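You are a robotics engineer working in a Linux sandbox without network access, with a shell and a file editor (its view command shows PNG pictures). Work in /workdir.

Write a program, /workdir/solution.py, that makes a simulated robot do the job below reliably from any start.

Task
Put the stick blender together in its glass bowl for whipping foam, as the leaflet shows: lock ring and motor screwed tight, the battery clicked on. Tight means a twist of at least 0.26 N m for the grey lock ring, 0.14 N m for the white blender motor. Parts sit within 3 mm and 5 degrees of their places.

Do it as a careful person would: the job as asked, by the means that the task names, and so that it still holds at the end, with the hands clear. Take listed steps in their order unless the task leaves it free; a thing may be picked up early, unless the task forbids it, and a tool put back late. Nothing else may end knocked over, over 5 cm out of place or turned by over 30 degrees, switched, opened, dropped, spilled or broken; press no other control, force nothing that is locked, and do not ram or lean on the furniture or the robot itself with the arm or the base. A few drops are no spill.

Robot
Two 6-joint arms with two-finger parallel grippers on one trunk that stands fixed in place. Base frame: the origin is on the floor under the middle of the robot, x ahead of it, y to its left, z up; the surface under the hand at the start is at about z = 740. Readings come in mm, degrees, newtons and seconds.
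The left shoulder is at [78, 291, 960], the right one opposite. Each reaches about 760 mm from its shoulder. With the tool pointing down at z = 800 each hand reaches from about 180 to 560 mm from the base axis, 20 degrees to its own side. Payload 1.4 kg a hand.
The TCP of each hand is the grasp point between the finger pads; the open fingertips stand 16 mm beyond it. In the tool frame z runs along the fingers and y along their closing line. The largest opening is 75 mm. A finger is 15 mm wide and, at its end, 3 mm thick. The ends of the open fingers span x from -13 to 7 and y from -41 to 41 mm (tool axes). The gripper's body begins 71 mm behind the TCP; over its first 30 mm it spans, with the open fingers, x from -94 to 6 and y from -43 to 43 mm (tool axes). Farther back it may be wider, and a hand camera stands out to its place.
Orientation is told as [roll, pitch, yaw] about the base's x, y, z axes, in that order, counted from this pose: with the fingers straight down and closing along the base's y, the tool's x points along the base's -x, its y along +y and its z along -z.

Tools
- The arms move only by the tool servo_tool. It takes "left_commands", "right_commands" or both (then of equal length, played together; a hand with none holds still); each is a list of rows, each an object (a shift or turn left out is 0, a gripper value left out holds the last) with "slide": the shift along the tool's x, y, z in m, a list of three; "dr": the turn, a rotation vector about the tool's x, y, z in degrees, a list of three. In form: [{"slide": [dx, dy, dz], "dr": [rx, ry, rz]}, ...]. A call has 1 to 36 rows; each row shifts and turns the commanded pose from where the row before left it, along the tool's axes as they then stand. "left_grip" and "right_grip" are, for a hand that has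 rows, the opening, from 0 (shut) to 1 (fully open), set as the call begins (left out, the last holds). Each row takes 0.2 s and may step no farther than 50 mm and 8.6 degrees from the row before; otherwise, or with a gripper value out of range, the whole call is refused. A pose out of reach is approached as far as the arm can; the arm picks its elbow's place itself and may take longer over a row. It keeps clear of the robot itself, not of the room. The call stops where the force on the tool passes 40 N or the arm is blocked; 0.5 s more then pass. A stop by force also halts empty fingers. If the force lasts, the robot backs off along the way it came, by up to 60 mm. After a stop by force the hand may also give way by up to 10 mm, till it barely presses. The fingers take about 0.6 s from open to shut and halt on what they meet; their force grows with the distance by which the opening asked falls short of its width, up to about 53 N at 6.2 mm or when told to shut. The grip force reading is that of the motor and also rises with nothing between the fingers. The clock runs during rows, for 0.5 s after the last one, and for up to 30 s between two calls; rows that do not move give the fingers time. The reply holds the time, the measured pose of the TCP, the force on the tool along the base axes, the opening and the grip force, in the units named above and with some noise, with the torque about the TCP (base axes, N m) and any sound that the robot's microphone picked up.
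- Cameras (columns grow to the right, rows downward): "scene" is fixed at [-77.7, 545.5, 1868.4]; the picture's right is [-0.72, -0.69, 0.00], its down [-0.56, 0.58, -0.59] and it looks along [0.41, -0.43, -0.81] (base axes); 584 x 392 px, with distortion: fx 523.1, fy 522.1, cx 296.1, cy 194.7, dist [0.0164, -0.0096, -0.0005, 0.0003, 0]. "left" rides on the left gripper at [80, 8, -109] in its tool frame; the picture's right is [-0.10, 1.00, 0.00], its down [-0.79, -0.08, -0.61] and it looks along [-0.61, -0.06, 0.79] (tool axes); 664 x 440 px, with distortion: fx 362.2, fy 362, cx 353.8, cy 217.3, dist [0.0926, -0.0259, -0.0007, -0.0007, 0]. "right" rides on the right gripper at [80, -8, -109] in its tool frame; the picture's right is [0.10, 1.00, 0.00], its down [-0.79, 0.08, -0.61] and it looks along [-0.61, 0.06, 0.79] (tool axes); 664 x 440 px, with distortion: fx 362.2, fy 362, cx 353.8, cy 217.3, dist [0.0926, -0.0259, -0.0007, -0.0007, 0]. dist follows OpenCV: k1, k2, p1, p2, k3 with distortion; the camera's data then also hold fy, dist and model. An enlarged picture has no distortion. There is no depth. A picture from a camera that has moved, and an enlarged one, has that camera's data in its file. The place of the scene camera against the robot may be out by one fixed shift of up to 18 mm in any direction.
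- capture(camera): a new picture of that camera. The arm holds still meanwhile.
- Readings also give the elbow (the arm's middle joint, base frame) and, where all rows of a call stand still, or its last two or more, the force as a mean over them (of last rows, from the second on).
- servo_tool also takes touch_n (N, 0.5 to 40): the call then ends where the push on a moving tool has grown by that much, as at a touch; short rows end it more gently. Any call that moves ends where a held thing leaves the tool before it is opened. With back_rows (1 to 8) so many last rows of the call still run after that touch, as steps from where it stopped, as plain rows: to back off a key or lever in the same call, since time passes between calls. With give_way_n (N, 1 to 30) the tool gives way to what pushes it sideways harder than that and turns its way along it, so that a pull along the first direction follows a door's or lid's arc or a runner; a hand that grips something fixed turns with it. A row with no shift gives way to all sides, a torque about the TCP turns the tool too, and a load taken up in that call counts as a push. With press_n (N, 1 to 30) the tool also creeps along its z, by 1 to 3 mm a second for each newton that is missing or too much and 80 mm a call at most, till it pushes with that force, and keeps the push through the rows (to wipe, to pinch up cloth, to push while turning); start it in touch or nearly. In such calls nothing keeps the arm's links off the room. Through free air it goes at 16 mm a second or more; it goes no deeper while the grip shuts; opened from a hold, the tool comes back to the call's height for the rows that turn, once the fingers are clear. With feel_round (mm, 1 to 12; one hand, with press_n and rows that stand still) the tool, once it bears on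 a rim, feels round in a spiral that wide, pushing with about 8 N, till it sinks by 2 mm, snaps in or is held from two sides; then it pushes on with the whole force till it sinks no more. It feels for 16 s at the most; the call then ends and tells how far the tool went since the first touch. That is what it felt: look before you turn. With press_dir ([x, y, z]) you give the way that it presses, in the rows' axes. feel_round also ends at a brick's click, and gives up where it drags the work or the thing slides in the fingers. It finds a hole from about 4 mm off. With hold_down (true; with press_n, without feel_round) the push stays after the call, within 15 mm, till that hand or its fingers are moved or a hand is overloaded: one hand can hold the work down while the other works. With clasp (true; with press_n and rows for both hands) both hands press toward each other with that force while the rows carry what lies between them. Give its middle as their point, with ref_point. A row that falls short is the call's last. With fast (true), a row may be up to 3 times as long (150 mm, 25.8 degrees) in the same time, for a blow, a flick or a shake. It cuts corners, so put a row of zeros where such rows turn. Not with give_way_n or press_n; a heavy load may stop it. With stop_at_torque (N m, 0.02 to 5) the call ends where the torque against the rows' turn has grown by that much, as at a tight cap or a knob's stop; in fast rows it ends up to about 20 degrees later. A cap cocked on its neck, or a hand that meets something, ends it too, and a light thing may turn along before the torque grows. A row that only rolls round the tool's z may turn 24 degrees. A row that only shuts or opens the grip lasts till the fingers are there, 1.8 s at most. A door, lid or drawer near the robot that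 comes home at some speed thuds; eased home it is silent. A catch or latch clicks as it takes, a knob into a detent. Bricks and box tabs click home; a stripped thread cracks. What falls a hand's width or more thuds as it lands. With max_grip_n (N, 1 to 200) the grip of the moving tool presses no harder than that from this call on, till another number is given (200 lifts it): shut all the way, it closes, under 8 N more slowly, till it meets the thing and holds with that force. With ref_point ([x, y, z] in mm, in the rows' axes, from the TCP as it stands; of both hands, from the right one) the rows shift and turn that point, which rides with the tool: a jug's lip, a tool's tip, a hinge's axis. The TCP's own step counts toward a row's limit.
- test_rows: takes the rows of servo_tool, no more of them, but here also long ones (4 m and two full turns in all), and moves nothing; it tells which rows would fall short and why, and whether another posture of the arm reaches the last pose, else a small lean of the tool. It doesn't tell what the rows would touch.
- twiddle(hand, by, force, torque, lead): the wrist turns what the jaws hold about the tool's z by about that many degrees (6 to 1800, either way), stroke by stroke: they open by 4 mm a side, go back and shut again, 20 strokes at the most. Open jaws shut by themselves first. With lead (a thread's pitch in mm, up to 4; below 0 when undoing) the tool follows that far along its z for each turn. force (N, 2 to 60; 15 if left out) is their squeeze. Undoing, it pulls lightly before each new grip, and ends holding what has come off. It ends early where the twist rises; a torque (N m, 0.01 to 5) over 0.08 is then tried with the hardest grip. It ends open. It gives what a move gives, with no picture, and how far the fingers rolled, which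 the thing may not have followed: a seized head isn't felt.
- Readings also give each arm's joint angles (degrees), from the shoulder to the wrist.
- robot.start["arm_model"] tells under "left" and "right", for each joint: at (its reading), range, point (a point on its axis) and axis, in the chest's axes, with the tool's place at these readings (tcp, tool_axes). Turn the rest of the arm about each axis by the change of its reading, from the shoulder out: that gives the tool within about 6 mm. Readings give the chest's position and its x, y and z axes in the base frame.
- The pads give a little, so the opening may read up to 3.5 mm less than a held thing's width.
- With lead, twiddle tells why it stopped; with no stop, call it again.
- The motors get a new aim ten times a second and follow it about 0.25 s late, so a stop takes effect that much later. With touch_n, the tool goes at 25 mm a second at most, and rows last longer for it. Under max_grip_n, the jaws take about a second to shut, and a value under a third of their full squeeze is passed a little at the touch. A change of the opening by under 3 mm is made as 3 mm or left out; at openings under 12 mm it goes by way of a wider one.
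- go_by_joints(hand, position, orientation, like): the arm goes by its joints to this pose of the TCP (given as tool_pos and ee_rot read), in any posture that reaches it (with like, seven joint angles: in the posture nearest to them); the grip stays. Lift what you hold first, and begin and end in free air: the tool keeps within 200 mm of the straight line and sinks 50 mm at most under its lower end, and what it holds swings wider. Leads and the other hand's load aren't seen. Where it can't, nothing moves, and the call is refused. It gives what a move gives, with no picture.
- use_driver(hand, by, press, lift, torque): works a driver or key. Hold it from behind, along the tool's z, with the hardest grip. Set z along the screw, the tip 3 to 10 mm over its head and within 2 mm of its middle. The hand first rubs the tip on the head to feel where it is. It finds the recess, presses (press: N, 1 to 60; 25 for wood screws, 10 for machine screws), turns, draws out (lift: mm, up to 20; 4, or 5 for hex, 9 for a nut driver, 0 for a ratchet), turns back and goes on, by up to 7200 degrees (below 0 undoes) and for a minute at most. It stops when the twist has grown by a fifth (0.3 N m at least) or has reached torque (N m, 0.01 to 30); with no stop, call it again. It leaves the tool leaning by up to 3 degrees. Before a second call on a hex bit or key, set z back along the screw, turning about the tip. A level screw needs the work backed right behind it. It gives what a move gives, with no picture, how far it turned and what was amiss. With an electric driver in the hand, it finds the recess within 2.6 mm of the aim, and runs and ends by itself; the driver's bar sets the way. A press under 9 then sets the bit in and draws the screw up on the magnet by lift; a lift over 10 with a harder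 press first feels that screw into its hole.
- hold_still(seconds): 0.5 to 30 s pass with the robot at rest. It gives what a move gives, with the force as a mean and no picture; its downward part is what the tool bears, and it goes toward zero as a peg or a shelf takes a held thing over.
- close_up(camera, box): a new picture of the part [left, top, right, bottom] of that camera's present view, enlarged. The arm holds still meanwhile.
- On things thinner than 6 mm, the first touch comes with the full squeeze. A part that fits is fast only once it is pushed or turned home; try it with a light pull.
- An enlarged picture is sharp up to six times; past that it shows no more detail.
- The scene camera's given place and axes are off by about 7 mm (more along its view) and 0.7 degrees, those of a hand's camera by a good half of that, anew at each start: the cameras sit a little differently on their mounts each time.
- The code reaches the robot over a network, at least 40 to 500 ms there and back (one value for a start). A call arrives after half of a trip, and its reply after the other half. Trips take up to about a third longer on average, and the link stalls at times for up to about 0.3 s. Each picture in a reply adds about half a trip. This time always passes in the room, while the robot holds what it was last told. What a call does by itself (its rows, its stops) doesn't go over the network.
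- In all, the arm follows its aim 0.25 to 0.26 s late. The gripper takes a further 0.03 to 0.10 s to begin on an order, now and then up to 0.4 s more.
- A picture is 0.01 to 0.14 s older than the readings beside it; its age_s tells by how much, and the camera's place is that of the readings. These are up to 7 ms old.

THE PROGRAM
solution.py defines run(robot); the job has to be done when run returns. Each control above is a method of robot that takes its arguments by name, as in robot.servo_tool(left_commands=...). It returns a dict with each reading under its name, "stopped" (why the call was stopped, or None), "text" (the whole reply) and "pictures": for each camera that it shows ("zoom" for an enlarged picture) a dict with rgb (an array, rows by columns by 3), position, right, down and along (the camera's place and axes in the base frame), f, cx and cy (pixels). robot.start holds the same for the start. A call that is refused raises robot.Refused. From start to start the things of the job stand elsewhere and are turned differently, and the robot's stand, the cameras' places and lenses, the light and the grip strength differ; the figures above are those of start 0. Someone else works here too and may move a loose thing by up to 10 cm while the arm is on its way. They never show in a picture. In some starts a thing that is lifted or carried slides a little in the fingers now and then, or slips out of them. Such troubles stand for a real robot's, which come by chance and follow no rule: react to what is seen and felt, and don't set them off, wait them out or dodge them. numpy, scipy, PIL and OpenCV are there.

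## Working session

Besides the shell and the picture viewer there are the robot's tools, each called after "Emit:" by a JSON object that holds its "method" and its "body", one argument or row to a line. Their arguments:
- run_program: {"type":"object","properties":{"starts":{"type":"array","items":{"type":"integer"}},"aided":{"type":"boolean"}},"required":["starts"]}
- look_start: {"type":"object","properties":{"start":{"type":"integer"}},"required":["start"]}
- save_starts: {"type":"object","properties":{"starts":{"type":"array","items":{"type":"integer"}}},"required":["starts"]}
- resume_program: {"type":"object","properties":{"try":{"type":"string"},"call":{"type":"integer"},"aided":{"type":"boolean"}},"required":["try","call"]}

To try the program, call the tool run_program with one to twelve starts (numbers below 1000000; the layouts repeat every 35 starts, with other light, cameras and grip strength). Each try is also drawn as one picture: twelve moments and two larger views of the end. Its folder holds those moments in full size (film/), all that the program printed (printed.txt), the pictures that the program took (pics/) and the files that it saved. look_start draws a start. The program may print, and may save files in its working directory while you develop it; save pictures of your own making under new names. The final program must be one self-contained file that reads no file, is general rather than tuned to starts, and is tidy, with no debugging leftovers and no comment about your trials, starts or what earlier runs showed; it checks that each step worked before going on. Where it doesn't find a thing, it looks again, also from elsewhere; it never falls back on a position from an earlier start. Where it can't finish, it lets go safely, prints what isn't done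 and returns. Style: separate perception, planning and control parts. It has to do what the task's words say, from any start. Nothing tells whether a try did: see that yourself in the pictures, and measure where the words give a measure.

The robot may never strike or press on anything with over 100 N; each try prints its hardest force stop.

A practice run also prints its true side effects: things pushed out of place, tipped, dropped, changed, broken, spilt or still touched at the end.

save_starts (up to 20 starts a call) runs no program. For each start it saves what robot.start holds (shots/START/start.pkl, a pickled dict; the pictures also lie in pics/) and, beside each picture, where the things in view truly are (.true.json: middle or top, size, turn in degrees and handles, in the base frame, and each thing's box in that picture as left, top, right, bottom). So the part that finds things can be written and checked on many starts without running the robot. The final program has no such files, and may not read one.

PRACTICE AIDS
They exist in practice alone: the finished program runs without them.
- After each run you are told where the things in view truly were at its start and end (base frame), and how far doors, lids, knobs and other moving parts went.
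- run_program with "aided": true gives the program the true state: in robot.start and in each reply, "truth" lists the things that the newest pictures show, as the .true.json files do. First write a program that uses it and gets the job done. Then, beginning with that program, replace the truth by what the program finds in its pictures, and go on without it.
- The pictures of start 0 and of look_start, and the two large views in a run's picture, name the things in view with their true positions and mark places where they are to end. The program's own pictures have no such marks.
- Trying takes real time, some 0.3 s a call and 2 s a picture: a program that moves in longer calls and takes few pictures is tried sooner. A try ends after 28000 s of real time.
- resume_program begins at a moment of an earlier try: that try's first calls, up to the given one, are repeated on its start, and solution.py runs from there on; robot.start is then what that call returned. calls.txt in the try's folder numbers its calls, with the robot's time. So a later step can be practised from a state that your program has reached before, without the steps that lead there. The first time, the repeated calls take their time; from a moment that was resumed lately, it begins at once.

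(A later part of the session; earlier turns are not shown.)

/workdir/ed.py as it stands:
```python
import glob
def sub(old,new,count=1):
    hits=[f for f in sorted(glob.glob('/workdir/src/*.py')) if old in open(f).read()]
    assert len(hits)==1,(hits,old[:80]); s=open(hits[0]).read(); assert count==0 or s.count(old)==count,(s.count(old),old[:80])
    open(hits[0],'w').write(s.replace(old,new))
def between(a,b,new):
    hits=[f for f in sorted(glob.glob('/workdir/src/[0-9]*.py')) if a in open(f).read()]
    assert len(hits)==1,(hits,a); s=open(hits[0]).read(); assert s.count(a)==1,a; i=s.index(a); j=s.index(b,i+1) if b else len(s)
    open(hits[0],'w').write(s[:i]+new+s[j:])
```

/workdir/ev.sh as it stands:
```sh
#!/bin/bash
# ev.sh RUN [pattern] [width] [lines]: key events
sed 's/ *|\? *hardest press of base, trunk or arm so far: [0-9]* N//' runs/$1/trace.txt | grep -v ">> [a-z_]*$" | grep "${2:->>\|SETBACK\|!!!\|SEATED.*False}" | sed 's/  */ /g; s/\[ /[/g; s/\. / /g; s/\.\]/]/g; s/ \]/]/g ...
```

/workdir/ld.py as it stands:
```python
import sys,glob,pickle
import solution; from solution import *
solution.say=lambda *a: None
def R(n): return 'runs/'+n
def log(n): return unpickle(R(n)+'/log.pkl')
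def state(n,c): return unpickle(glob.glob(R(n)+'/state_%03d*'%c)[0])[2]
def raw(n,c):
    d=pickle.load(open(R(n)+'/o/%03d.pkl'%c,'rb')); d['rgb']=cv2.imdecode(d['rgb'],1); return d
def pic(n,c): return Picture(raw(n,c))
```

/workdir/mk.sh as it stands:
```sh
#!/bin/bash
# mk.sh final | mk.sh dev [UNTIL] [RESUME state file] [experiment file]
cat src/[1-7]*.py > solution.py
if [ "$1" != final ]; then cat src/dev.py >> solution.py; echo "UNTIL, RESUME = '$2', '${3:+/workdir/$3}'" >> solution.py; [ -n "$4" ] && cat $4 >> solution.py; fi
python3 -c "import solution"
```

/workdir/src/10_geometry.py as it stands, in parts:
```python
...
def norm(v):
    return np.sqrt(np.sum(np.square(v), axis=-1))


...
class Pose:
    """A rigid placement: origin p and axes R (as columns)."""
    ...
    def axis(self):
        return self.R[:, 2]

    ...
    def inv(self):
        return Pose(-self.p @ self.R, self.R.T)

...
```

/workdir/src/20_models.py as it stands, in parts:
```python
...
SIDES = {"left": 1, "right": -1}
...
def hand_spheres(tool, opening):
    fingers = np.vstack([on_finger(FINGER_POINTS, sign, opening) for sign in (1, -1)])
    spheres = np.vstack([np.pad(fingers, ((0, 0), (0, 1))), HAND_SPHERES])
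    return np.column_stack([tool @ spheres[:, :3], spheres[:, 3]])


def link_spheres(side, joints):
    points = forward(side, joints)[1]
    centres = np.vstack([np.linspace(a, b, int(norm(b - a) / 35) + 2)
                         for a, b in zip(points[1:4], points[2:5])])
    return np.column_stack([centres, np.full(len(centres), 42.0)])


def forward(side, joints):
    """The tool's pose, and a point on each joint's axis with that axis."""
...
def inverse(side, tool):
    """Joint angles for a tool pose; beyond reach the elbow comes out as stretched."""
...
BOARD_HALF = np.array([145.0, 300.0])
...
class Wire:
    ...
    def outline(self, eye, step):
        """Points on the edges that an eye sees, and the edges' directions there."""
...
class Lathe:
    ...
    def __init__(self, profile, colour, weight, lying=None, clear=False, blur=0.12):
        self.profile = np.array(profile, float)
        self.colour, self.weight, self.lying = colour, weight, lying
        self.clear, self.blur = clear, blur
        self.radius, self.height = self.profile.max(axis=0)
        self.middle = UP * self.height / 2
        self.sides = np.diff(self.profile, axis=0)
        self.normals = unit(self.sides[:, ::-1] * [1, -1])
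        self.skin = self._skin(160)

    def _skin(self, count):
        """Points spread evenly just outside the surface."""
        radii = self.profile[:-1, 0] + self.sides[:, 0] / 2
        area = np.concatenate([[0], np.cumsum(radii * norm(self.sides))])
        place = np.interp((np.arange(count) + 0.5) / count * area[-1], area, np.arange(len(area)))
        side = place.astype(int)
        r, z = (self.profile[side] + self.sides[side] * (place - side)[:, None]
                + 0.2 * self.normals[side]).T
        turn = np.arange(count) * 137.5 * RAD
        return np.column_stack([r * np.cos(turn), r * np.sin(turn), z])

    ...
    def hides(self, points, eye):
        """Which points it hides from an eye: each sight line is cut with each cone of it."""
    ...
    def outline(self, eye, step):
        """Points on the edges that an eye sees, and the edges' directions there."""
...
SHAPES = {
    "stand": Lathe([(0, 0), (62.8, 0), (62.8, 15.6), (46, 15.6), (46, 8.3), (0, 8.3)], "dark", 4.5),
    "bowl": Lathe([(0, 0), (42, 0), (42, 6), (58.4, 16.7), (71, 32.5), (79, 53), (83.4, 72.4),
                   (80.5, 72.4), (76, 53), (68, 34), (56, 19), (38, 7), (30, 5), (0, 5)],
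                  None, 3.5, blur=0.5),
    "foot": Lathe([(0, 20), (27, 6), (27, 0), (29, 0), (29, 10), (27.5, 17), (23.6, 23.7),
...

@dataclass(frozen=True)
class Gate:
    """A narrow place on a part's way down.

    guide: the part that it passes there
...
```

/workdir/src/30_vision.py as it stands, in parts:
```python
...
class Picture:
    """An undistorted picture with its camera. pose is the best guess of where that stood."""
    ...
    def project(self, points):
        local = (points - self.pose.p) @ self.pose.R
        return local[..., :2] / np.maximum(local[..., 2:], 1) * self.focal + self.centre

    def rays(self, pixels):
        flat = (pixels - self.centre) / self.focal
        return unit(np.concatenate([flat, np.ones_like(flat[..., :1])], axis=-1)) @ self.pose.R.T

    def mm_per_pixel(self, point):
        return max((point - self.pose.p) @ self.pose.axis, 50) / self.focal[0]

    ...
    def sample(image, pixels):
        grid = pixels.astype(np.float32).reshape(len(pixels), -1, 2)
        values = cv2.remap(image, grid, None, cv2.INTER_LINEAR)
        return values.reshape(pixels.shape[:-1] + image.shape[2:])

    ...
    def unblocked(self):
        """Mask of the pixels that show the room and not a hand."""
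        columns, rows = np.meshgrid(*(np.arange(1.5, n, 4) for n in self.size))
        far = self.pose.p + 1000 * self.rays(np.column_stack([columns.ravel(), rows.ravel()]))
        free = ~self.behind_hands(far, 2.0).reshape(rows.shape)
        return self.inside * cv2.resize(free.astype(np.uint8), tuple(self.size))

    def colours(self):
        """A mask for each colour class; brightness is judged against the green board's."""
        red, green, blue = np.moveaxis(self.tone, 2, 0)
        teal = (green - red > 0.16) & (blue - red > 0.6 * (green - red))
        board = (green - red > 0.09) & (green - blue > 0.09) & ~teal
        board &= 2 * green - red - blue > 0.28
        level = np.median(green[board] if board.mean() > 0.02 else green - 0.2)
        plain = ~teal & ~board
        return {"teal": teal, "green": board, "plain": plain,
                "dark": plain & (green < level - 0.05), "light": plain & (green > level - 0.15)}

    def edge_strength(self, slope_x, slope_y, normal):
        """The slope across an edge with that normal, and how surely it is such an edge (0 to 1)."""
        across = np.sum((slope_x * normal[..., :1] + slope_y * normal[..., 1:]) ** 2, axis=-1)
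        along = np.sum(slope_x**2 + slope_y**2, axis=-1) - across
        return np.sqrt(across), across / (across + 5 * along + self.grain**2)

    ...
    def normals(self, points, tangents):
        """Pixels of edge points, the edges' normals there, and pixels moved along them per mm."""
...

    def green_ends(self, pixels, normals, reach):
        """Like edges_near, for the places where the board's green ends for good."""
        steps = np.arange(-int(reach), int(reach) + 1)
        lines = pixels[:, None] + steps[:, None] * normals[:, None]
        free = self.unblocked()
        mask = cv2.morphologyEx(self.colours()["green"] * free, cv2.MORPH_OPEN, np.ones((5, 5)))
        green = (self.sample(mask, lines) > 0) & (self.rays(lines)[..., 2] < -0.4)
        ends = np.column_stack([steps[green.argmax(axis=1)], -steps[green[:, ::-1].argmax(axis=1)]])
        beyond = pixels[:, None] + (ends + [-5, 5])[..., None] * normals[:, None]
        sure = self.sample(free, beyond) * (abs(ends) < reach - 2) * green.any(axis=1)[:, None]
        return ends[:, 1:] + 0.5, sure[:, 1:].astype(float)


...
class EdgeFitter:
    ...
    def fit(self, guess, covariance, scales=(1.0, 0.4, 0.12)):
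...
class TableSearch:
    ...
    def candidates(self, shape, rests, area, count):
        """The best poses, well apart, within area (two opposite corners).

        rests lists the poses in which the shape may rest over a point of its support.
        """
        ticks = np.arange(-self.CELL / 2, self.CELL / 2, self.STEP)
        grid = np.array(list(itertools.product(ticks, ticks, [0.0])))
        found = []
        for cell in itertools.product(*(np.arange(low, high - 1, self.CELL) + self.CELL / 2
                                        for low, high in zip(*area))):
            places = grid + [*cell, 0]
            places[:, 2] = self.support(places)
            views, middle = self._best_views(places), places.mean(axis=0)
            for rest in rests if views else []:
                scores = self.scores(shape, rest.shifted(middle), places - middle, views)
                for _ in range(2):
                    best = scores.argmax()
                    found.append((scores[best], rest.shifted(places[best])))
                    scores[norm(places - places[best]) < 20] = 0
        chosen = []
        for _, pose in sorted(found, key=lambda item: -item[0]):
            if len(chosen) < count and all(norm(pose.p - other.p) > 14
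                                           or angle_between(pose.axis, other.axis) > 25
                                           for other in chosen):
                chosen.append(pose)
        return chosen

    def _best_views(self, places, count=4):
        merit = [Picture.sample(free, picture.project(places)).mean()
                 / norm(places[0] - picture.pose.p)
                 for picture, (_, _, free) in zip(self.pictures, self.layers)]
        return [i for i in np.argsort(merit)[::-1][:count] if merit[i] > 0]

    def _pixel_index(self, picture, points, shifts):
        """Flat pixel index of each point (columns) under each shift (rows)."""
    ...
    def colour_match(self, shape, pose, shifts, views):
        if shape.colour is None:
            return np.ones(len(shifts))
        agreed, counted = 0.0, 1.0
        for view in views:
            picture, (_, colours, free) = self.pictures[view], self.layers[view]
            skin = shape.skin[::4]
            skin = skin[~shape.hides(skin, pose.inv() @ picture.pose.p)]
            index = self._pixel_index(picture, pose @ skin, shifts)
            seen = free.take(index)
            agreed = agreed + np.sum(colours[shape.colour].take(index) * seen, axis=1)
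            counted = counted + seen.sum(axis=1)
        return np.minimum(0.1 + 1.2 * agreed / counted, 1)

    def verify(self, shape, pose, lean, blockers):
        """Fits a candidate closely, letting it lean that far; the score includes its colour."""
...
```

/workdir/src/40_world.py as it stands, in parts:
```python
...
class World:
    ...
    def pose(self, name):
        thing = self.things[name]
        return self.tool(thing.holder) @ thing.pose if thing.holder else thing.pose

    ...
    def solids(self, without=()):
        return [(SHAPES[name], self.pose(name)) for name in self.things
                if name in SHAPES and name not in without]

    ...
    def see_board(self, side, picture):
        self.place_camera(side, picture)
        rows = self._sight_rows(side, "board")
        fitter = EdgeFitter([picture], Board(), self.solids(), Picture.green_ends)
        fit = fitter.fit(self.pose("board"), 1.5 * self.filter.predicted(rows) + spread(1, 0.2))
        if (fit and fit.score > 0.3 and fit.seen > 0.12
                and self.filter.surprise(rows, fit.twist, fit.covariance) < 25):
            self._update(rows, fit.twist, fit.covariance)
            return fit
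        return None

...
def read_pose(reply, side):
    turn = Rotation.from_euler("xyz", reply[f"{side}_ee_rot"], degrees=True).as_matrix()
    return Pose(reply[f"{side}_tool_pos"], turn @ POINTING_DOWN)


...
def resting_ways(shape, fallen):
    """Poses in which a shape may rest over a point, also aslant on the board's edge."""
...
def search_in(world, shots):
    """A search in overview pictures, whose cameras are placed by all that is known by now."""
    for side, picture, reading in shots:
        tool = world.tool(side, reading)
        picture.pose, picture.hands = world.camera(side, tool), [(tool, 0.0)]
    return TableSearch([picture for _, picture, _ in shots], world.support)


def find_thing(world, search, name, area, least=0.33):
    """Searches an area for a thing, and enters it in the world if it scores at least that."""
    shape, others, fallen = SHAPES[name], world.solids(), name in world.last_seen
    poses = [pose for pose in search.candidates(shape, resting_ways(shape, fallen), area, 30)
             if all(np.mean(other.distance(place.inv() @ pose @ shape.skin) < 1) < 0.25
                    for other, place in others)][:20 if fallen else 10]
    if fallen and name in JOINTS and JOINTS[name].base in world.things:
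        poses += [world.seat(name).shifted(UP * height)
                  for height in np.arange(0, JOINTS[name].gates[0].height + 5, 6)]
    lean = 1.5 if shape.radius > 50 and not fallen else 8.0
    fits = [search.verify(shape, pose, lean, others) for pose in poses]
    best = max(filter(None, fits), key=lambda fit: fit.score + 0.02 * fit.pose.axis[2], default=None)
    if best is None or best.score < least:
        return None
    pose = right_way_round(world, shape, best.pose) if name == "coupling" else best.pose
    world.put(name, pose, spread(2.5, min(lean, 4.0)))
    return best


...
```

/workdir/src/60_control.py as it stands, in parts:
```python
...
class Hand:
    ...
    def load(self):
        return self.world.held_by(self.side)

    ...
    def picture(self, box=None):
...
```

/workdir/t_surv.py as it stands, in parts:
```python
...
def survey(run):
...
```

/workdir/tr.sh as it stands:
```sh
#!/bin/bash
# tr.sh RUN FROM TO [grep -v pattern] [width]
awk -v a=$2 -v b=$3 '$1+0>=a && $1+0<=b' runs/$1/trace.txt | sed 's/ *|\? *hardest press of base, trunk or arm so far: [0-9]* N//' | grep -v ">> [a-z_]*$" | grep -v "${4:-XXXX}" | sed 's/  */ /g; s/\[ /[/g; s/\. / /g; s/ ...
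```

```bash
cd /workdir; python3 - <<'E'
from ed import *
between('''    def colours(self):''','''    def edge_strength(''','''    def hues(self):
        """How much greener, and how much bluer, each pixel is than the room's grey."""
        hues = self.tone @ np.float32([[-1, -1], [2, 0], [-1, 1]])
        some = hues[::4, ::4].reshape(-1, 2)
        grey = np.median(some[some[:, 0] < np.percentile(some[:, 0], 10) + 0.1], axis=0)
        return np.moveaxis(hues - grey, 2, 0)

    def colours(self):
        """A mask for each colour class; brightness is judged against the green board's."""
        green, blue = self.hues()
        plain, brightness = (green < 0.13) & (blue < 0.3), self.tone[..., 1]
        teal = ~plain & (blue > 0.22)
        board = ~plain & ~teal
        level = np.median(brightness[board] if board.mean() > 0.02 else brightness - 0.2)
        return {"teal": teal, "plain": plain, "dark": plain & (brightness < level - 0.05),
                "light": plain & (brightness > level - 0.15)}

''')
between('''    def green_ends(''','''

@dataclass
class Fit''','''    def green_ends(self, pixels, normals, reach, count=3):
        """Like edges_near, for the places where the board's green gives way to grey."""
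        steps = np.arange(-int(reach) - 4, int(reach) + 5)
        lines = pixels[:, None] + steps[:, None] * normals[:, None]
        green, blue = (self.sample(cv2.GaussianBlur(hue, (0, 0), 0.8), lines) for hue in self.hues())
        free = self.sample(self.unblocked(), lines) * (self.rays(lines)[..., 2] < -0.4)
        before, here, after = (green[:, i:i - 8] - green[:, i + 2:i - 6] for i in (2, 3, 4))
        peak = (here >= before) & (here > after) & (blue[:, :-8] < 0.22) & (green[:, 8:] < 0.1)
        drop = green[:, :-8] - green[:, 8:]
        strength = peak * free[:, :-8] * free[:, 8:] * np.clip(drop / 0.08 - 1, 0, 1)
        fine = 0.5 * peak * (before - after) / np.minimum(before - 2 * here + after, -1e-9)
        best = np.argsort(-strength - steps[4:-4] / reach / 10, axis=1)[:, :count]
        return np.take_along_axis(steps[4:-4] + fine, best, 1), np.take_along_axis(strength, best, 1)
''')
E
./mk.sh dev; python3 t_surv.py runs/029_*
```

```text
_start0 91 89 94 94 71 87 75 81 -- 58 82 82 75 -- [2. 1. 3.] 
start22 91 89 95 95 65 80 57 74 -- 70 81 77 84 -- [ 2. -1.  3.] 
start36 92 89 93 94 74 81 78 70 -- 84 95 84 89 98 [ 2. -2.  3.] 
start37 94 92 94 94 71 79 73 61 -- 59 62 77 70 -- [3. 2. 3.] 
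start38 95 90 94 94 78 84 70 74 -- 83 78 85 75 -- [3. 1. 4.] 
start39 95 91 94 92 70 94 84 60 -- 76 86 84 72 -- [3. 0. 3.] 
start40 95 91 95 94 79 87 70 63 -- 79 74 72 65 -- [2. 0. 3.] 
start41 93 92 95 95 74 94 77 67 -- 75 81 80 69 --  
start42 88 88 95 94 46 75 57 58 -- 66 84 66 68 98 [ 1. -4.  3.] 
start43 92 91 94 95 44 64 62 45 -- 66 70 67 62 99 [2. 1. 3.] 
start44 94 90 95 95 72 75 82 76 -- 78 81 81 87 -- [ 3. -1.  3.] 
start45 91 88 94 94 66 74 73 76 -- 81 73 74 75 99 [3. 0. 3.] 
```

```bash
cd /workdir; python3 - <<'E'
from ed import *
sub('''(np.arange(low, high - 1, self.CELL) + self.CELL / 2''','''(np.arange(high, low + 1, -self.CELL) - self.CELL / 2''')
sub('''    shape, others, fallen = SHAPES[name], world.solids(), name in world.last_seen
''','''    shape, others, fallen = SHAPES[name], world.solids(), name in world.last_seen
    area = np.minimum(area, [world.pose("board").p[0] + BOARD_HALF[0] - 20, np.inf])
''')
sub('''    """Searches an area for a thing, and enters it in the world if it scores at least that."""
''','''    """Searches an area for a thing, and enters it in the world if it scores at least that.

    The leaflet behind the board is left out, as it shows likenesses of the parts.
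    """
''')
sub("fit.score > 0.3 and fit.seen > 0.12","fit.score > 0.35 and fit.seen > 0.12")
E
./mk.sh dev; export OMP_NUM_THREADS=1; R=(runs/029_*); (python3 t_surv.py find ${R[@]:0:6} > /tmp/a.txt &  python3 t_surv.py find ${R[@]:6:6} > /tmp/b.txt; wait); cat /tmp/a.txt /tmp/b.txt | sed 's/\(.\{8\}\).*\(sta[0-9N]\)/\1\2/'
```

```text
_start0 sta63:2 lid46:4 bow62:2 bus62:0 bat57:5 rin59:0 mot54:4 foo54:3 cou54:5 
start22 sta58:6 lid45:2 bow54:5 bus58:3 bat59:3 rin64:3 mot57:2 foo48:5 cou54:4 
start36 sta61:11 lid49:4 bow56:10 bus66:3 bat64:3 rin69:4 mot57:3 foo59:4 cou51:4 
start37 sta61:4 lid52:3 bow56:4 bus71:5 bat65:4 rin70:5 mot58:3 foo52:4 cou34:3 
start38 sta57:4 lid47:3 bow60:1 bus61:4 bat65:5 rin63:3 mot47:5 foo62:4 cou56:4 
start39 sta62:4 lid50:2 bow53:3 bus73:4 bat60:3 rin70:3 mot64:3 foo54:3 cou47:5 
start40 sta69:6 lid57:2 bow60:2 bus72:4 bat54:3 rin60:4 mot58:4 foo59:3 cou40:1 
start41 sta54:3 lid54:4 bow55:2 bus68:3 bat63:2 rin69:2 mot55:3 foo60:2 cou47:3 
start42 sta62:6 lid42:4 bow59:5 bus60:4 bat57:3 rin63:6 mot53:3 foo49:3 couNONE 
start43 sta52:3 lid48:1 bow55:5 bus53:3 bat66:1 rin58:2 mot52:3 foo47:3 cou43:1 
start44 sta56:4 lid51:4 bow55:3 bus70:4 bat63:6 rin62:6 mot56:5 foo59:4 cou36:6 
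start45 sta57:6 lid50:8 bow56:4 bus72:3 bat67:2 rin67:3 mot56:4 foo60:3 couNONE 
```

```bash
cd /workdir; cat > t_cp.py <<'E'
from t_surv import *
tiles=[]
for run in sys.argv[1:]:
    w,shots,truth,notes=survey(run); s=search_in(w,shots); sh=SHAPES['coupling']; c=np.array(truth['coupling']['centre'])
    cands=s.candidates(sh,resting_ways(sh,False),((200,-550),(690,550)),30)
    rank=[i for i,p in enumerate(cands) if norm(p@sh.middle-c)<12]
    for p in [cands[i] for i in rank[:2]]+[Pose(c-[0,0,12])]:
        f=s.verify(sh,p,8.0,[]); v=s._best_views(np.vstack([c,p@sh.skin[::8]]))
        print(run,rank,(p@sh.middle-c).round(),p.axis[2].round(1),'%.2f seen %.2f col %.2f'%(f.score,f.seen,s.colour_match(sh,f.pose,np.zeros((1,3)),v)[0]),v)
    for i in (list(v)*4)[:4]:
        p=s.pictures[i]; u=p.project(c); im=(np.exp(p.tone)-30).clip(0,255).astype(np.uint8)[...,::-1]
        t=cv2.resize(cv2.getRectSubPix(im,(60,60),tuple(u)),None,fx=5,fy=5,interpolation=cv2.INTER_CUBIC)
        for q in p.project(f.pose@sh.outline(f.pose.inv()@p.pose.p,3)[0]): cv2.circle(t,tuple(((q-u+30)*5).astype(int).tolist()),1,(0,0,255),-1)
        tiles.append(t)
cv2.imwrite('v/a.jpg',np.vstack([np.hstack(tiles[i:i+4]) for i in range(0,len(tiles),4)]))
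E
python3 t_cp.py 029_start42 029_start45 029_start37
```

```text
029_start42 [] [0. 0. 0.] 1.0 0.16 seen 0.99 col 0.37 [np.int64(5), np.int64(6), np.int64(7), np.int64(9)]
029_start45 [22] [ 2. -1. -1.] 1.0 0.30 seen 1.00 col 0.50 [np.int64(5), np.int64(6), np.int64(7), np.int64(2)]
029_start45 [22] [0. 0. 0.] 1.0 0.29 seen 1.00 col 0.49 [np.int64(5), np.int64(6), np.int64(7), np.int64(2)]
029_start37 [0] [ 3.  1. -1.] 1.0 0.33 seen 0.94 col 0.58 [np.int64(6), np.int64(7), np.int64(5), np.int64(2)]
029_start37 [0] [0. 0. 0.] 1.0 0.34 seen 0.94 col 0.61 [np.int64(6), np.int64(7), np.int64(5), np.int64(2)]
```

View /workdir/v/a.jpg

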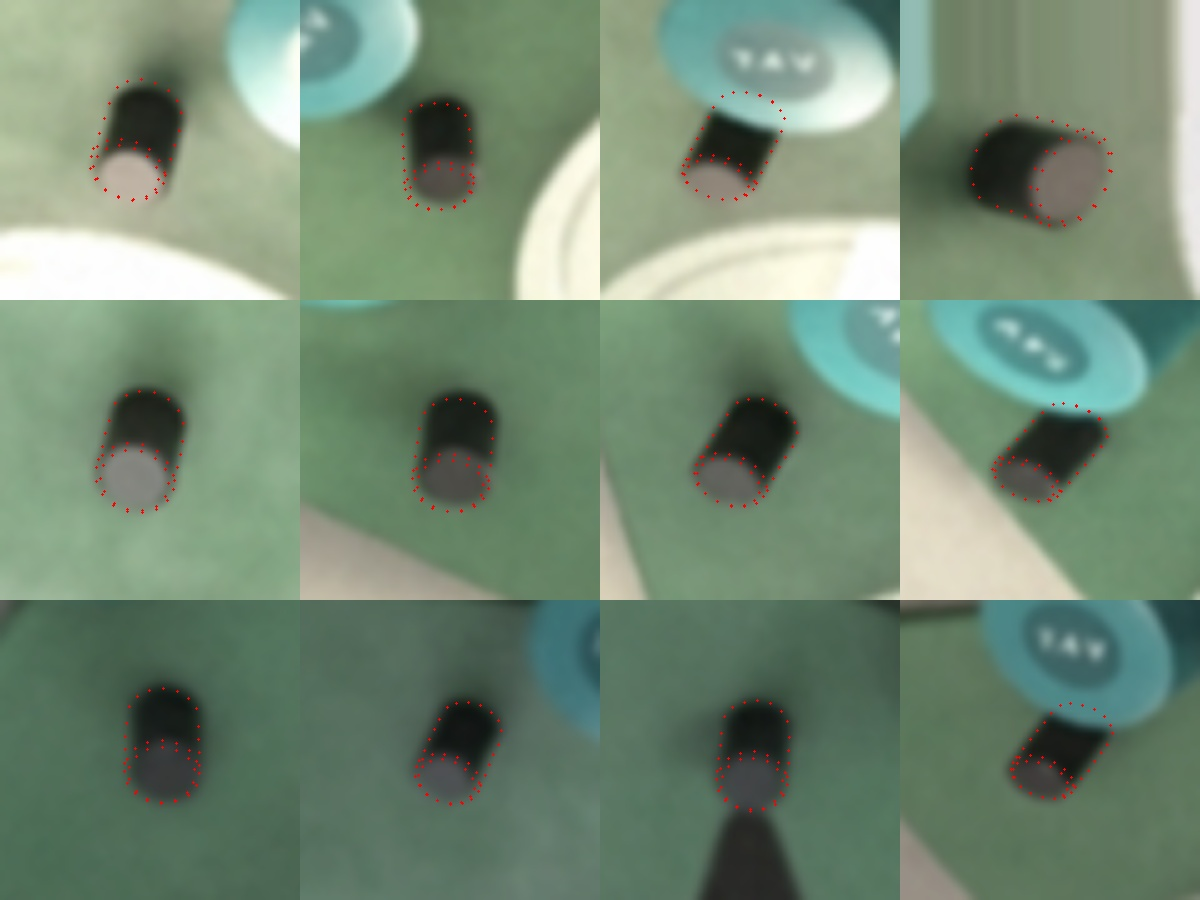

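```bash
cd /workdir; python3 - <<'E'
from ed import *
sub('''        self.skin = self._skin(160)

    def _skin(self, count):
        """Points spread evenly just outside the surface."""''','''        self.skin, self.flesh = self._layer(160, 0.2), self._layer(160, -2.0)

    def _layer(self, count, offset):
        """Points spread evenly that far outside the surface."""''')
sub("+ 0.2 * self.normals[side]).T","+ offset * self.normals[side]).T")
sub('''            skin = shape.skin[::4]
            skin = skin[~shape.hides(skin, pose.inv() @ picture.pose.p)]
            index = self._pixel_index(picture, pose @ skin, shifts)''','''            facing = ~shape.hides(shape.skin[::4], pose.inv() @ picture.pose.p)
            index = self._pixel_index(picture, pose @ shape.flesh[::4][facing], shifts)''')
sub('''        return {"teal": teal, "plain": plain, "dark": plain & (brightness < level - 0.05),
                "light": plain & (brightness > level - 0.15)}''','''        return {"teal": teal, "plain": plain, "light": plain & (brightness > level - 0.15),
                "dark": ~teal & (brightness < level - np.where(plain, 0.05, 0.45))}''')
E
./mk.sh dev; export OMP_NUM_THREADS=1; R=(runs/029_*); (python3 t_surv.py find ${R[@]:0:6} > /tmp/a.txt &  python3 t_surv.py find ${R[@]:6:6} > /tmp/b.txt; wait); cat /tmp/a.txt /tmp/b.txt | sed 's/\(.\{8\}\).*\(sta[0-9N]\)/\1\2/'
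```

```text
_start0 sta63:2 lid46:4 bow62:2 bus62:0 bat59:5 rin59:0 mot55:4 foo54:3 cou54:5 
start22 sta58:6 lid45:2 bow54:5 bus58:3 bat59:3 rin64:3 mot57:2 foo50:5 cou54:4 
start36 sta61:11 lid49:4 bow56:10 bus66:3 bat64:3 rin69:4 mot57:3 foo59:4 cou51:4 
start37 sta61:4 lid52:3 bow56:4 bus71:5 bat69:4 rin70:5 mot58:3 foo52:4 cou58:3 
start38 sta57:4 lid47:3 bow60:1 bus60:3 bat66:5 rin63:3 mot50:5 foo62:4 cou56:4 
start39 sta62:4 lid50:2 bow53:3 bus73:4 bat60:3 rin70:3 mot64:3 foo54:3 cou52:5 
start40 sta69:6 lid57:2 bow60:2 bus72:4 bat56:3 rin60:4 mot61:4 foo59:3 cou62:1 
start41 sta54:3 lid54:4 bow55:2 bus68:3 bat63:2 rin69:2 mot55:3 foo60:2 cou47:3 
start42 sta62:6 lid42:4 bow59:5 bus60:4 bat57:3 rin63:6 mot53:3 foo49:3 cou47:4 
start43 sta52:3 lid48:1 bow55:5 bus53:3 bat66:1 rin58:2 mot52:3 foo48:3 cou67:1 
start44 sta56:4 lid51:4 bow55:3 bus70:4 bat63:6 rin62:6 mot56:5 foo59:4 cou63:6 
start45 sta57:6 lid50:8 bow56:4 bus72:3 bat67:2 rin67:3 mot56:4 foo60:3 cou62:3 
```

```bash
cd /workdir; ./tr.sh 028_start13 38 60 "FIND" 150; ls runs/028_start13/film | head -20; sed -n 50,58p runs/028_start13/calls.txt | cut -c1-80
```

```text
38 r park.travel 14 [240 -412 1007] miss [0.7 0.1 -1.6 0.1 0 -0.4] F [-1 1 -0] Mz -0.03 w 0.0
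38 STEP place_stand
38 plan foot left 75 -75 merit 22.1 [-54 43 97 28 18 -55] to [330 340 738.8] 1.1s
39 l take.travel 34 [319 -40 807] miss [-0.3 0.1 0.3 0.1 0.1 0.2] F [-1 2 1] Mz -0.04 w 75.0
40 see l foot ok 0.67,0.67 /1.00 moved [0.5 0.3 1.2] 0.0 err [3.3 0.1 -0.7] tilt 97.0/97
41 l take.move 3 [322 -39 787] miss [-0.5 1.3 -0.6 0.4 0.1 0.3] F [-1 1 1] Mz 0.00 w 56.0
42 see l foot ok 0.67,0.67 /1.00 moved [0.2 0.1 0.1] 0.1 err [3.5 0.2 -0.6] tilt 97.0/97
43 l reach.move 1 [323 -38 779] miss [-0.7 1.9 -0.7 0.6 0.2 0.3] F [-1 1 0] Mz 0.02 w 56.0
44 l settle.peck 4 [324 -40 780] miss [0.4 0.1 -0.2 0.3 -0.1 0.2] F [0 0 1] Mz 0.03 w 56.0
45 l reach.move 3 [326 -40 765] miss [0.2 0 0.8 0.1 -0.3 0.1] F [-1 0 1] Mz 0.04 w 56.0
46 l take.grip 1 [327 -40 764] miss [0.8 -0.4 0.3 0 -0.4 0.1] F [-2 1 2] Mz 0.04 w 33.0
47 l lift.move 3 [327 -41 776] miss [0.8 -1.2 0 0 -0.3 -0] F [0 0 -3] Mz 0.00 w 33.0
48 l lift.move 5 [321 -41 809] miss [1.4 -0.7 0.6 -0.1 -0.3 0] F [1 0 -2] Mz -0.02 w 33.0
49 see l foot ok 0.69,0.69 /0.69 moved [-0.5 0 0.3] 0.3 err [1.8 -2.7 2] tilt 97.2/96
51 l carry_over.travel 50 [328 345 858] miss [-0.5 1.2 0.1 0 0 0.1] F [-1 0 -0] Mz 0.03 w 33.0
52 see l foot ok 0.72 /0.70 moved [-0.1 0.1 0] 0.1 err [2.4 2.2 -0.3] tilt 0.1/1
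53 >> servo_tool the left forearm leant on something, up to 9 N
53 l reach.move 3 [328 344 834] miss [-0.6 -0.1 2.9 -0.6 0.3 0.1] F [-1 0 2] Mz -0.03 w 33.0
54 >> servo_tool the left forearm leant on something, up to 26 N
54 l set_down.move 3 [329 345 835] miss [0.6 0.9 11.8 -1.6 1.2 0.1] F [0 0 6] Mz -0.01 w 33.0
55 >> servo_tool the left forearm leant on something, up to 32 N
55 l set_down.move 4 [328 345 834] miss [0 0.8 10.5 -1.7 1.5 -0.2] F [0 -1 7] Mz 0.02 w 33.0
56 >> servo_tool the left forearm leant on something, up to 32 N
56 l release.grip 1 [328 344 834] miss [-0.8 0.2 10.6 -1.5 1.3 -0.3] F [0 0 7] Mz -0.01 w 48.2
57 >> servo_tool the left forearm leant on something, up to 30 N
57 l rise.move 8 [329 344 880] miss [0.2 -0.5 -3.2 1.1 -1.3 -0.4] F [0 1 -0] Mz -0.03 w 48.2
58 see l foot ok 0.69,0.69 /0.85 moved [0.5 -1.5 -2.7] 3.4 err [1.8 7.7 6.6] tilt 1.1/0
58 plan stand right 10 36 merit 20.0 [18 80 28 37 1 -2] to [290 -35 738.8] 1.2s
59 l park.travel 24 [238 418 1014] miss [-0.8 0.1 0.5 0.2 -0.2 0.1] F [0 1 -0] Mz 0.05 w 48.2
60 r take.travel 34 [655 -107 815] miss [-1.8 -0.9 -2.3 0.3 0.4 -0] F [-5 -2 -0] Mz 0.02 w 75.0
00_0s.png
01_44s.png
02_73s.png
03_165s.png
04_219s.png
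05_321s.png
06_408s.png
07_573s.png
08_706s.png
09_969s.png
10_1138s.png
11_1320s.png
50 144.2 s servo_tool
51 147.9 s servo_tool
52 148.3 s close_up
53 150.0 s servo_tool
54 151.5 s servo_tool
55 153.3 s servo_tool
56 154.5 s servo_tool
57 157.0 s servo_tool
58 157.3 s close_up
```

```bash
cd /workdir; python3 - <<'E'
from ld import *
for run,cs in (('028_start13',(51,53,54,55)),('028_start2',range(52,60))):
    for r in log(run):
        if r.get('call') in cs:
            T,P,A=forward(r['side'],r['q']); print(run,r['call'],r['q'].round(),'pts',P[2:5].round().tolist(),'tcp',T.p.round(),'z',(T.axis*10).round(),'x',(T.R[:,0]*10).round())
E
./ev.sh 028_start2 "leant" 100 8; python3 - <<'E'
import pickle
s=pickle.load(open('/workdir/shots/0/start.pkl','rb'))
print(s['arm_model']['left'])
E
```

```text
028_start13 51 [ 46.  53. 112.  73. -61. -30.] pts [[220.0, 465.0, 1120.0], [306.0, 553.0, 899.0], [262.0, 509.0, 859.0]] tcp [323. 348. 858.] z [ 3. -9. -3.] x [ 1. -2. 10.]
028_start13 53 [ 46.  58. 110.  70. -61. -30.] pts [[230.0, 474.0, 1101.0], [305.0, 552.0, 873.0], [262.0, 507.0, 834.0]] tcp [323. 347. 833.] z [ 3. -9. -3.] x [ 1. -2. 10.]
028_start13 54 [ 46.  59. 110.  71. -61. -30.] pts [[231.0, 476.0, 1098.0], [307.0, 554.0, 870.0], [262.0, 508.0, 833.0]] tcp [324. 347. 834.] z [ 3. -9. -2.] x [ 1. -2. 10.]
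028_start13 55 [ 46.  59. 109.  71. -61. -30.] pts [[232.0, 476.0, 1096.0], [307.0, 554.0, 868.0], [263.0, 508.0, 831.0]] tcp [323. 347. 833.] z [ 3. -9. -2.] x [ 1. -2. 10.]
028_start2 53 [ 26.  56. 112.  79. -57. -29.] pts [[274.0, -194.0, 1108.0], [374.0, -144.0, 882.0], [313.0, -174.0, 852.0]] tcp [ 306. -346.  858.] z [ -1. -10.  -2.] x [ 1. -2. 10.]
028_start2 55 [ 37.  51. 123.  70. -47. -21.] pts [[239.0, -165.0, 1128.0], [309.0, -112.0, 891.0], [256.0, -152.0, 858.0]] tcp [ 248. -323.  850.] z [ -0. -10.  -3.] x [ 0. -3. 10.]
028_start2 57 [ 37.  56. 121.  67. -47. -20.] pts [[250.0, -155.0, 1108.0], [308.0, -110.0, 867.0], [256.0, -151.0, 834.0]] tcp [ 247. -322.  826.] z [ -1. -10.  -3.] x [-0. -3. 10.]
028_start2 58 [ 37.  57. 119.  71. -47. -20.] pts [[253.0, -153.0, 1102.0], [312.0, -109.0, 861.0], [258.0, -150.0, 832.0]] tcp [ 249. -322.  830.] z [ -1. -10.  -3.] x [ 0. -3. 10.]
028_start2 59 [ 37.  57. 119.  70. -46. -20.] pts [[253.0, -154.0, 1102.0], [312.0, -109.0, 861.0], [258.0, -150.0, 832.0]] tcp [ 246. -322.  828.] z [ -1. -10.  -3.] x [ 0. -3. 10.]
53 >> the right forearm leant on something, up to 48 N | stopped in row 3 (right hand): the arm was 
54 >> go_by_joints the right forearm leant on something, up to 14 N
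55 >> the right forearm leant on something, up to 4 N
57 >> the right forearm leant on something, up to 6 N
58 >> the right forearm leant on something, up to 30 N
59 >> the right forearm leant on something, up to 33 N | heard: thud
60 >> the right forearm leant on something, up to 33 N | heard: thud
61 >> the right forearm leant on something, up to 31 N
{'at': [26.26, 7.59, 0.0, 91.16, 80.85, 90.34, 25.84], 'range': [[-148.0, 173.0], [-88.0, 118.0], [0.0, 0.0], [2.0, 175.0], [-88.0, 88.0], [2.0, 178.0], [-118.0, 118.0]], 'point': [[60.0, 300.0, -40.9], [77.9, 291.1, 0.0], [77.9, 291.1, 0.0], [109.2, 275.7, 261.7], [334.6, 164.5, 283.7], [370.4, 146.8, 210.0], [335.3, 164.4, 174.4]], 'axis': [[0.0, 0.0, -1.0], [0.4425, 0.8968, 0.0], [0.0, 0.0, 0.0], [0.4425, 0.8968, 0.0], [0.4425, 0.8968, 0.0], [0.8968, -0.4425, 0.0068], [-0.0087, -0.0023, 1.0]], 'slides': [False, False, False, False, False, False, False], 'tcp': [292.5, 165.0, 43.0], 'tool_axes': [[-0.9999, 0.0073, -0.0087], [0.0073, 1.0, 0.0024], [0.0087, 0.0023, -1.0]]}
```

```bash
cd /workdir; python3 - <<'E'
from ed import *
sub('''    points = forward(side, joints)[1]
    centres = np.vstack([np.linspace(a, b, int(norm(b - a) / 35) + 2)
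                         for a, b in zip(points[1:4], points[2:5])])
''','''    """Spheres along the arm, and over the wrist's motor, which stands out along its axis."""
    _, points, axes = forward(side, joints)
    corners = [*points[1:5], points[4] + 68 * axes[4]]
    centres = np.vstack([np.linspace(a, b, int(norm(b - a) / 35) + 2)
                         for a, b in zip(corners, corners[1:])])
''')
E
./mk.sh dev; python3 - <<'E'
from ld import *
tiles=[]
best=sorted(range(35),key=lambda k: norm(np.array(pickle.load(open(f'shots/{k}/start.pkl','rb'))['pictures']['scene']['position'])-[330,160,1200]))
for k in best[:2]:
    s=pickle.load(open(f'shots/{k}/start.pkl','rb')); p=Picture(s['pictures']['scene']); Z=3
    im=cv2.resize((np.exp(p.tone)-30).clip(0,255).astype(np.uint8)[...,::-1],None,fx=Z,fy=Z,interpolation=cv2.INTER_CUBIC); im=(255*(im/255)**0.6).astype(np.uint8)
    for side in SIDES:
        T=read_pose(s,side); S=np.vstack([link_spheres(side,inverse(side,T))[8:],hand_spheres(T,75)[-7:]])
        for c in S: cv2.circle(im,tuple(((p.project(c[:3])+.5)*Z).astype(int).tolist()),int(c[3]/p.mm_per_pixel(c[:3])*Z),(0,0,255),1)
    u=p.project(forward('left',inverse('left',read_pose(s,'left')))[1][4])*Z
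    tiles.append(cv2.getRectSubPix(im,(700,700),tuple(u)))
cv2.imwrite('v/a.jpg',np.hstack(tiles))
E
```

```text
(no output)
```

View /workdir/v/a.jpg

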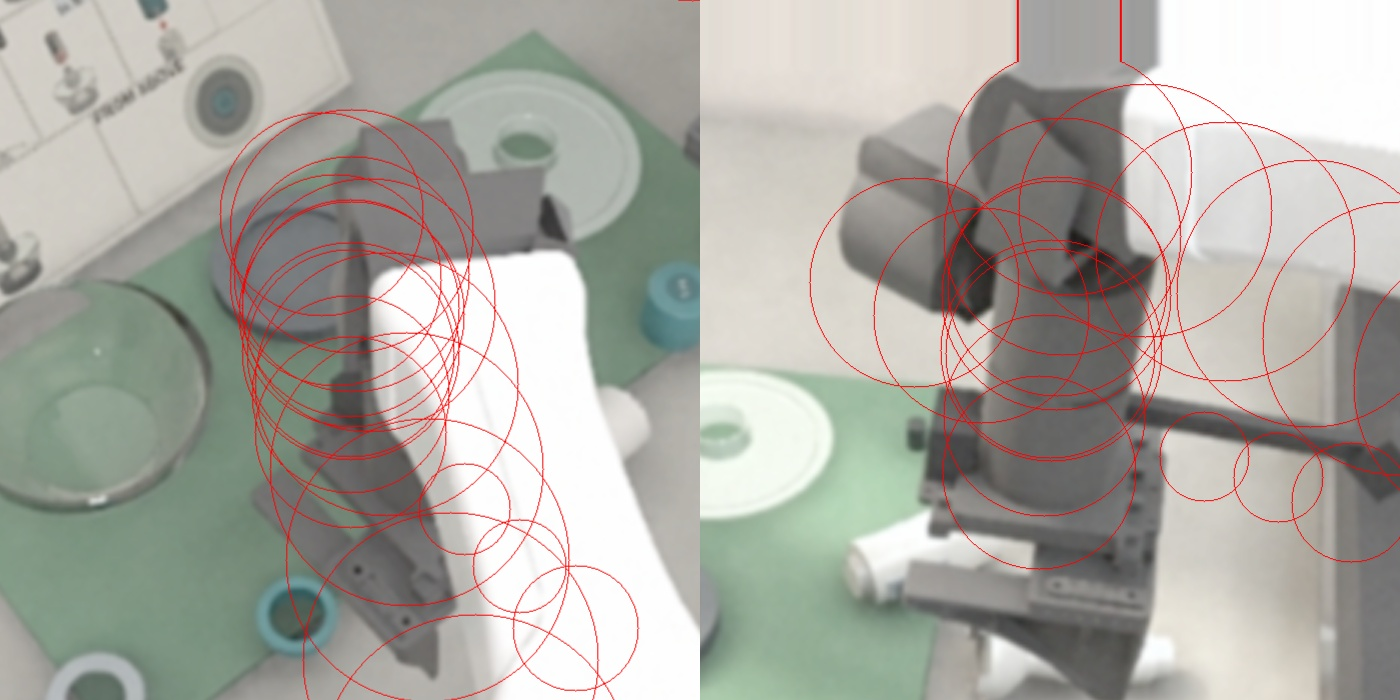

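```bash
cd /workdir; ./tr.sh 028_start1 118 154 "park\|watch\|plan" 140
```

```text
118 l _pass_gate.peck 9 [313 56 813] miss [-0.6 -0.3 2.3 -0.3 0.6 0] F [0 1 1] Mz 0.09 w 5.5
119 see r bowl ok 0.53,0.53 /0.68 moved [0.1 -0.1 0.2] 0.0 err [1.5 1.7 -1.3] tilt 0.7/2
119 see r stand FAIL 0.14,0.14 /0.33 moved [0 0 0] 0.0 err [2.2 -1.1 -1.5] tilt 0.2/0
120 l _pass_gate.move 2 [313 56 819] miss [0.1 0.1 -0.2 -0.3 0.5 0] F [1 0 -5] Mz 0.01 w 5.5
121 see r bowl ok 0.56,0.56,0.56 /0.69 moved [-0.1 -0.3 -0.3] 0.0 err [1 1.7 -0.3] tilt 0.6/2
121 see r stand FAIL 0.13,0.13,0.14 /0.41 moved [0 0 0] 0.0 err [2.2 -1.1 -1.5] tilt 0.2/0
122 see l bowl ok 0.78 /0.50 moved [0 0 0.1] 0.0 err [2 1.7 -0.3] tilt 0.5/2
122 see l stand ok 0.94 /0.19 moved [0 0 -0] 0.0 err [2.2 -1 -1.5] tilt 0.2/0
123 l _pass_gate.peck 9 [313 56 813] miss [-0.2 -0.6 2.2 -0.2 0.6 0] F [0 2 2] Mz 0.06 w 5.5
124 see r bowl ok 0.53,0.52 /0.68 moved [0.2 0.1 0.4] 0.1 err [0.3 1.4 -1.2] tilt 0.7/2
124 see r stand FAIL 0.13,0.15 /0.35 moved [0 0 0] 0.0 err [2.2 -1 -1.5] tilt 0.2/0
125 l _pass_gate.move 2 [313 56 819] miss [0 -0.4 0.5 -0.3 0.5 0] F [1 0 -5] Mz 0.02 w 5.5
126 see r bowl ok 0.56,0.56,0.57 /0.69 moved [-0.1 0 -0.2] 0.1 err [0.8 1.5 0.4] tilt 0.5/2
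126 see r stand FAIL 0.12,0.14,0.15 /0.41 moved [0 0 0] 0.0 err [2.2 -1 -1.5] tilt 0.2/0
127 see l bowl ok 0.78 /0.50 moved [0 0 0] 0.0 err [0.8 1.6 0.5] tilt 0.5/2
127 see l stand ok 0.94 /0.19 moved [-0.1 0 -0] 0.0 err [2.1 -1 -1.5] tilt 0.2/0
128 l _pass_gate.peck 9 [314 55 813] miss [0.4 -0.7 2.8 -0.2 0.7 0] F [1 1 3] Mz 0.10 w 5.5
129 see r bowl ok 0.55,0.56 /0.68 moved [0.2 0.1 0.4] 0.1 err [1 1.9 -1.6] tilt 0.7/2
129 see r stand FAIL 0.14,0.15 /0.38 moved [0 0 0] 0.0 err [2.1 -1 -1.5] tilt 0.2/0
130 l _pass_gate.move 2 [313 56 819] miss [0.3 -0.6 0 -0.4 0.4 -0.1] F [2 -2 -5] Mz 0.02 w 5.5
131 see r bowl ok 0.57,0.58,0.57 /0.69 moved [0.1 -0.3 -0.1] 0.0 err [0.2 2 0.1] tilt 0.6/2
131 see r stand FAIL 0.13,0.15,0.16 /0.42 moved [0 0 0] 0.0 err [2.1 -1 -1.5] tilt 0.2/0
132 see l bowl ok 0.78 /0.49 moved [0 0 0] 0.0 err [1.3 1.1 0.1] tilt 0.5/2
132 see l stand ok 0.93 /0.19 moved [-0.1 0 -0] 0.0 err [2 -1 -1.5] tilt 0.2/0
133 l settle.peck 4 [313 57 819] miss [0.2 -0.2 1 -0.1 0.6 0.1] F [0 0 -2] Mz 0.04 w 5.5
134 l _pass_gate.peck 9 [313 57 812] miss [-0.3 -0.1 1.3 -0.3 0.2 0] F [0 2 2] Mz 0.03 w 5.5
135 see r bowl ok 0.51,0.51 /0.69 moved [0.2 0.1 0.4] 0.0 err [0.5 1.8 -1.3] tilt 0.4/2
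135 see r stand FAIL 0.13,0.16 /0.32 moved [0 0 0] 0.0 err [2 -1 -1.5] tilt 0.2/0
135 GATE bowl 7.5 calls 39 [0.9 5.8 0.4]
136 l mount.move 5 [316 59 806] miss [2.7 2.4 -0.8 0.1 -0.1 -0.2] F [2 6 10] Mz 0.15 w 5.9
137 l release.grip 1 [317 57 802] miss [3.8 1.4 -5.8 0.1 -0.8 -0.5] F [0 2 3] Mz 0.00 w 18.7
138 l rise.move 8 [316 57 863] miss [3.4 1.1 -4 0.5 -0.6 -0.6] F [0 0 -0] Mz -0.01 w 18.7
139 see r bowl ok 0.49,0.50,0.52 /0.72 moved [-0.2 0.5 1.6] 2.3 err [3.5 2.2 -3.5] tilt 2.3/4
139 see r stand FAIL 0.14,0.14,0.16 /0.35 moved [0 0 0] 0.0 err [2.1 -1.3 -1.9] tilt 0.2/0
140 see l bowl ok 0.78 /0.51 moved [-0.3 -0.6 0.5] 0.7 err [3.2 1.6 -3] tilt 3.0/4
140 see l stand FAIL 0.88,0.88,0.86 /0.04 moved [0 0 0] 0.0 err [2.2 -1.2 -2] tilt 0.2/0
140 SEATED bowl False [3.1 2.6 3] true [1 0 40] 4
140 SETBACK the bowl does not sit right
140 STEP recover
141 l withdraw.relax 1 [317 60 863] miss [0.8 1.7 -0.4 0.5 -0.1 0.1] F [-3 0 -0] Mz -0.01 w 18.7
142 l withdraw.grip 1 [318 60 863] miss [1.6 1.9 -0.6 0.6 -0.1 0.2] F [-2 1 -0] Mz 0.00 w 30.8
143 l rise.move 6 [319 59 905] miss [2.6 1.1 -3.7 0.4 -0.5 0.2] F [0 0 -1] Mz 0.04 w 30.8
145 r withdraw.relax 1 [144 -61 936] miss [-0.1 0 -0.2 0.1 0 0] F [-1 -1 -0] Mz -0.02 w 74.5
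146 r rise.move 6 [145 -60 981] miss [0.1 1.5 0 0.5 -0.1 0.2] F [0 -2 -1] Mz 0.01 w 74.5
148 STEP mount_bowl
150 see l bowl ok 0.71 /0.69 moved [-0.3 -0.3 0.1] 0.3 err [2.9 1.3 -3] tilt 3.3/4
150 see l stand ok 0.45,0.48,0.48 /0.23 moved [0.5 0.5 -0] 0.0 err [2.8 -0.5 -2] tilt 0.2/0
153 see r bowl ok 0.68,0.68 /0.85 moved [0 0 0] 0.0 err [2.2 0.7 -2.7] tilt 3.2/4
153 see r stand ok 0.82 /0.30 moved [-0.5 0.7 3.2] 2.3 err [2.3 0.2 1.1] tilt 2.3/0
154 SEATED bowl True [2.3 -0.4 3.2] true [1 0 40] 4
154 STEP mount_foot
```

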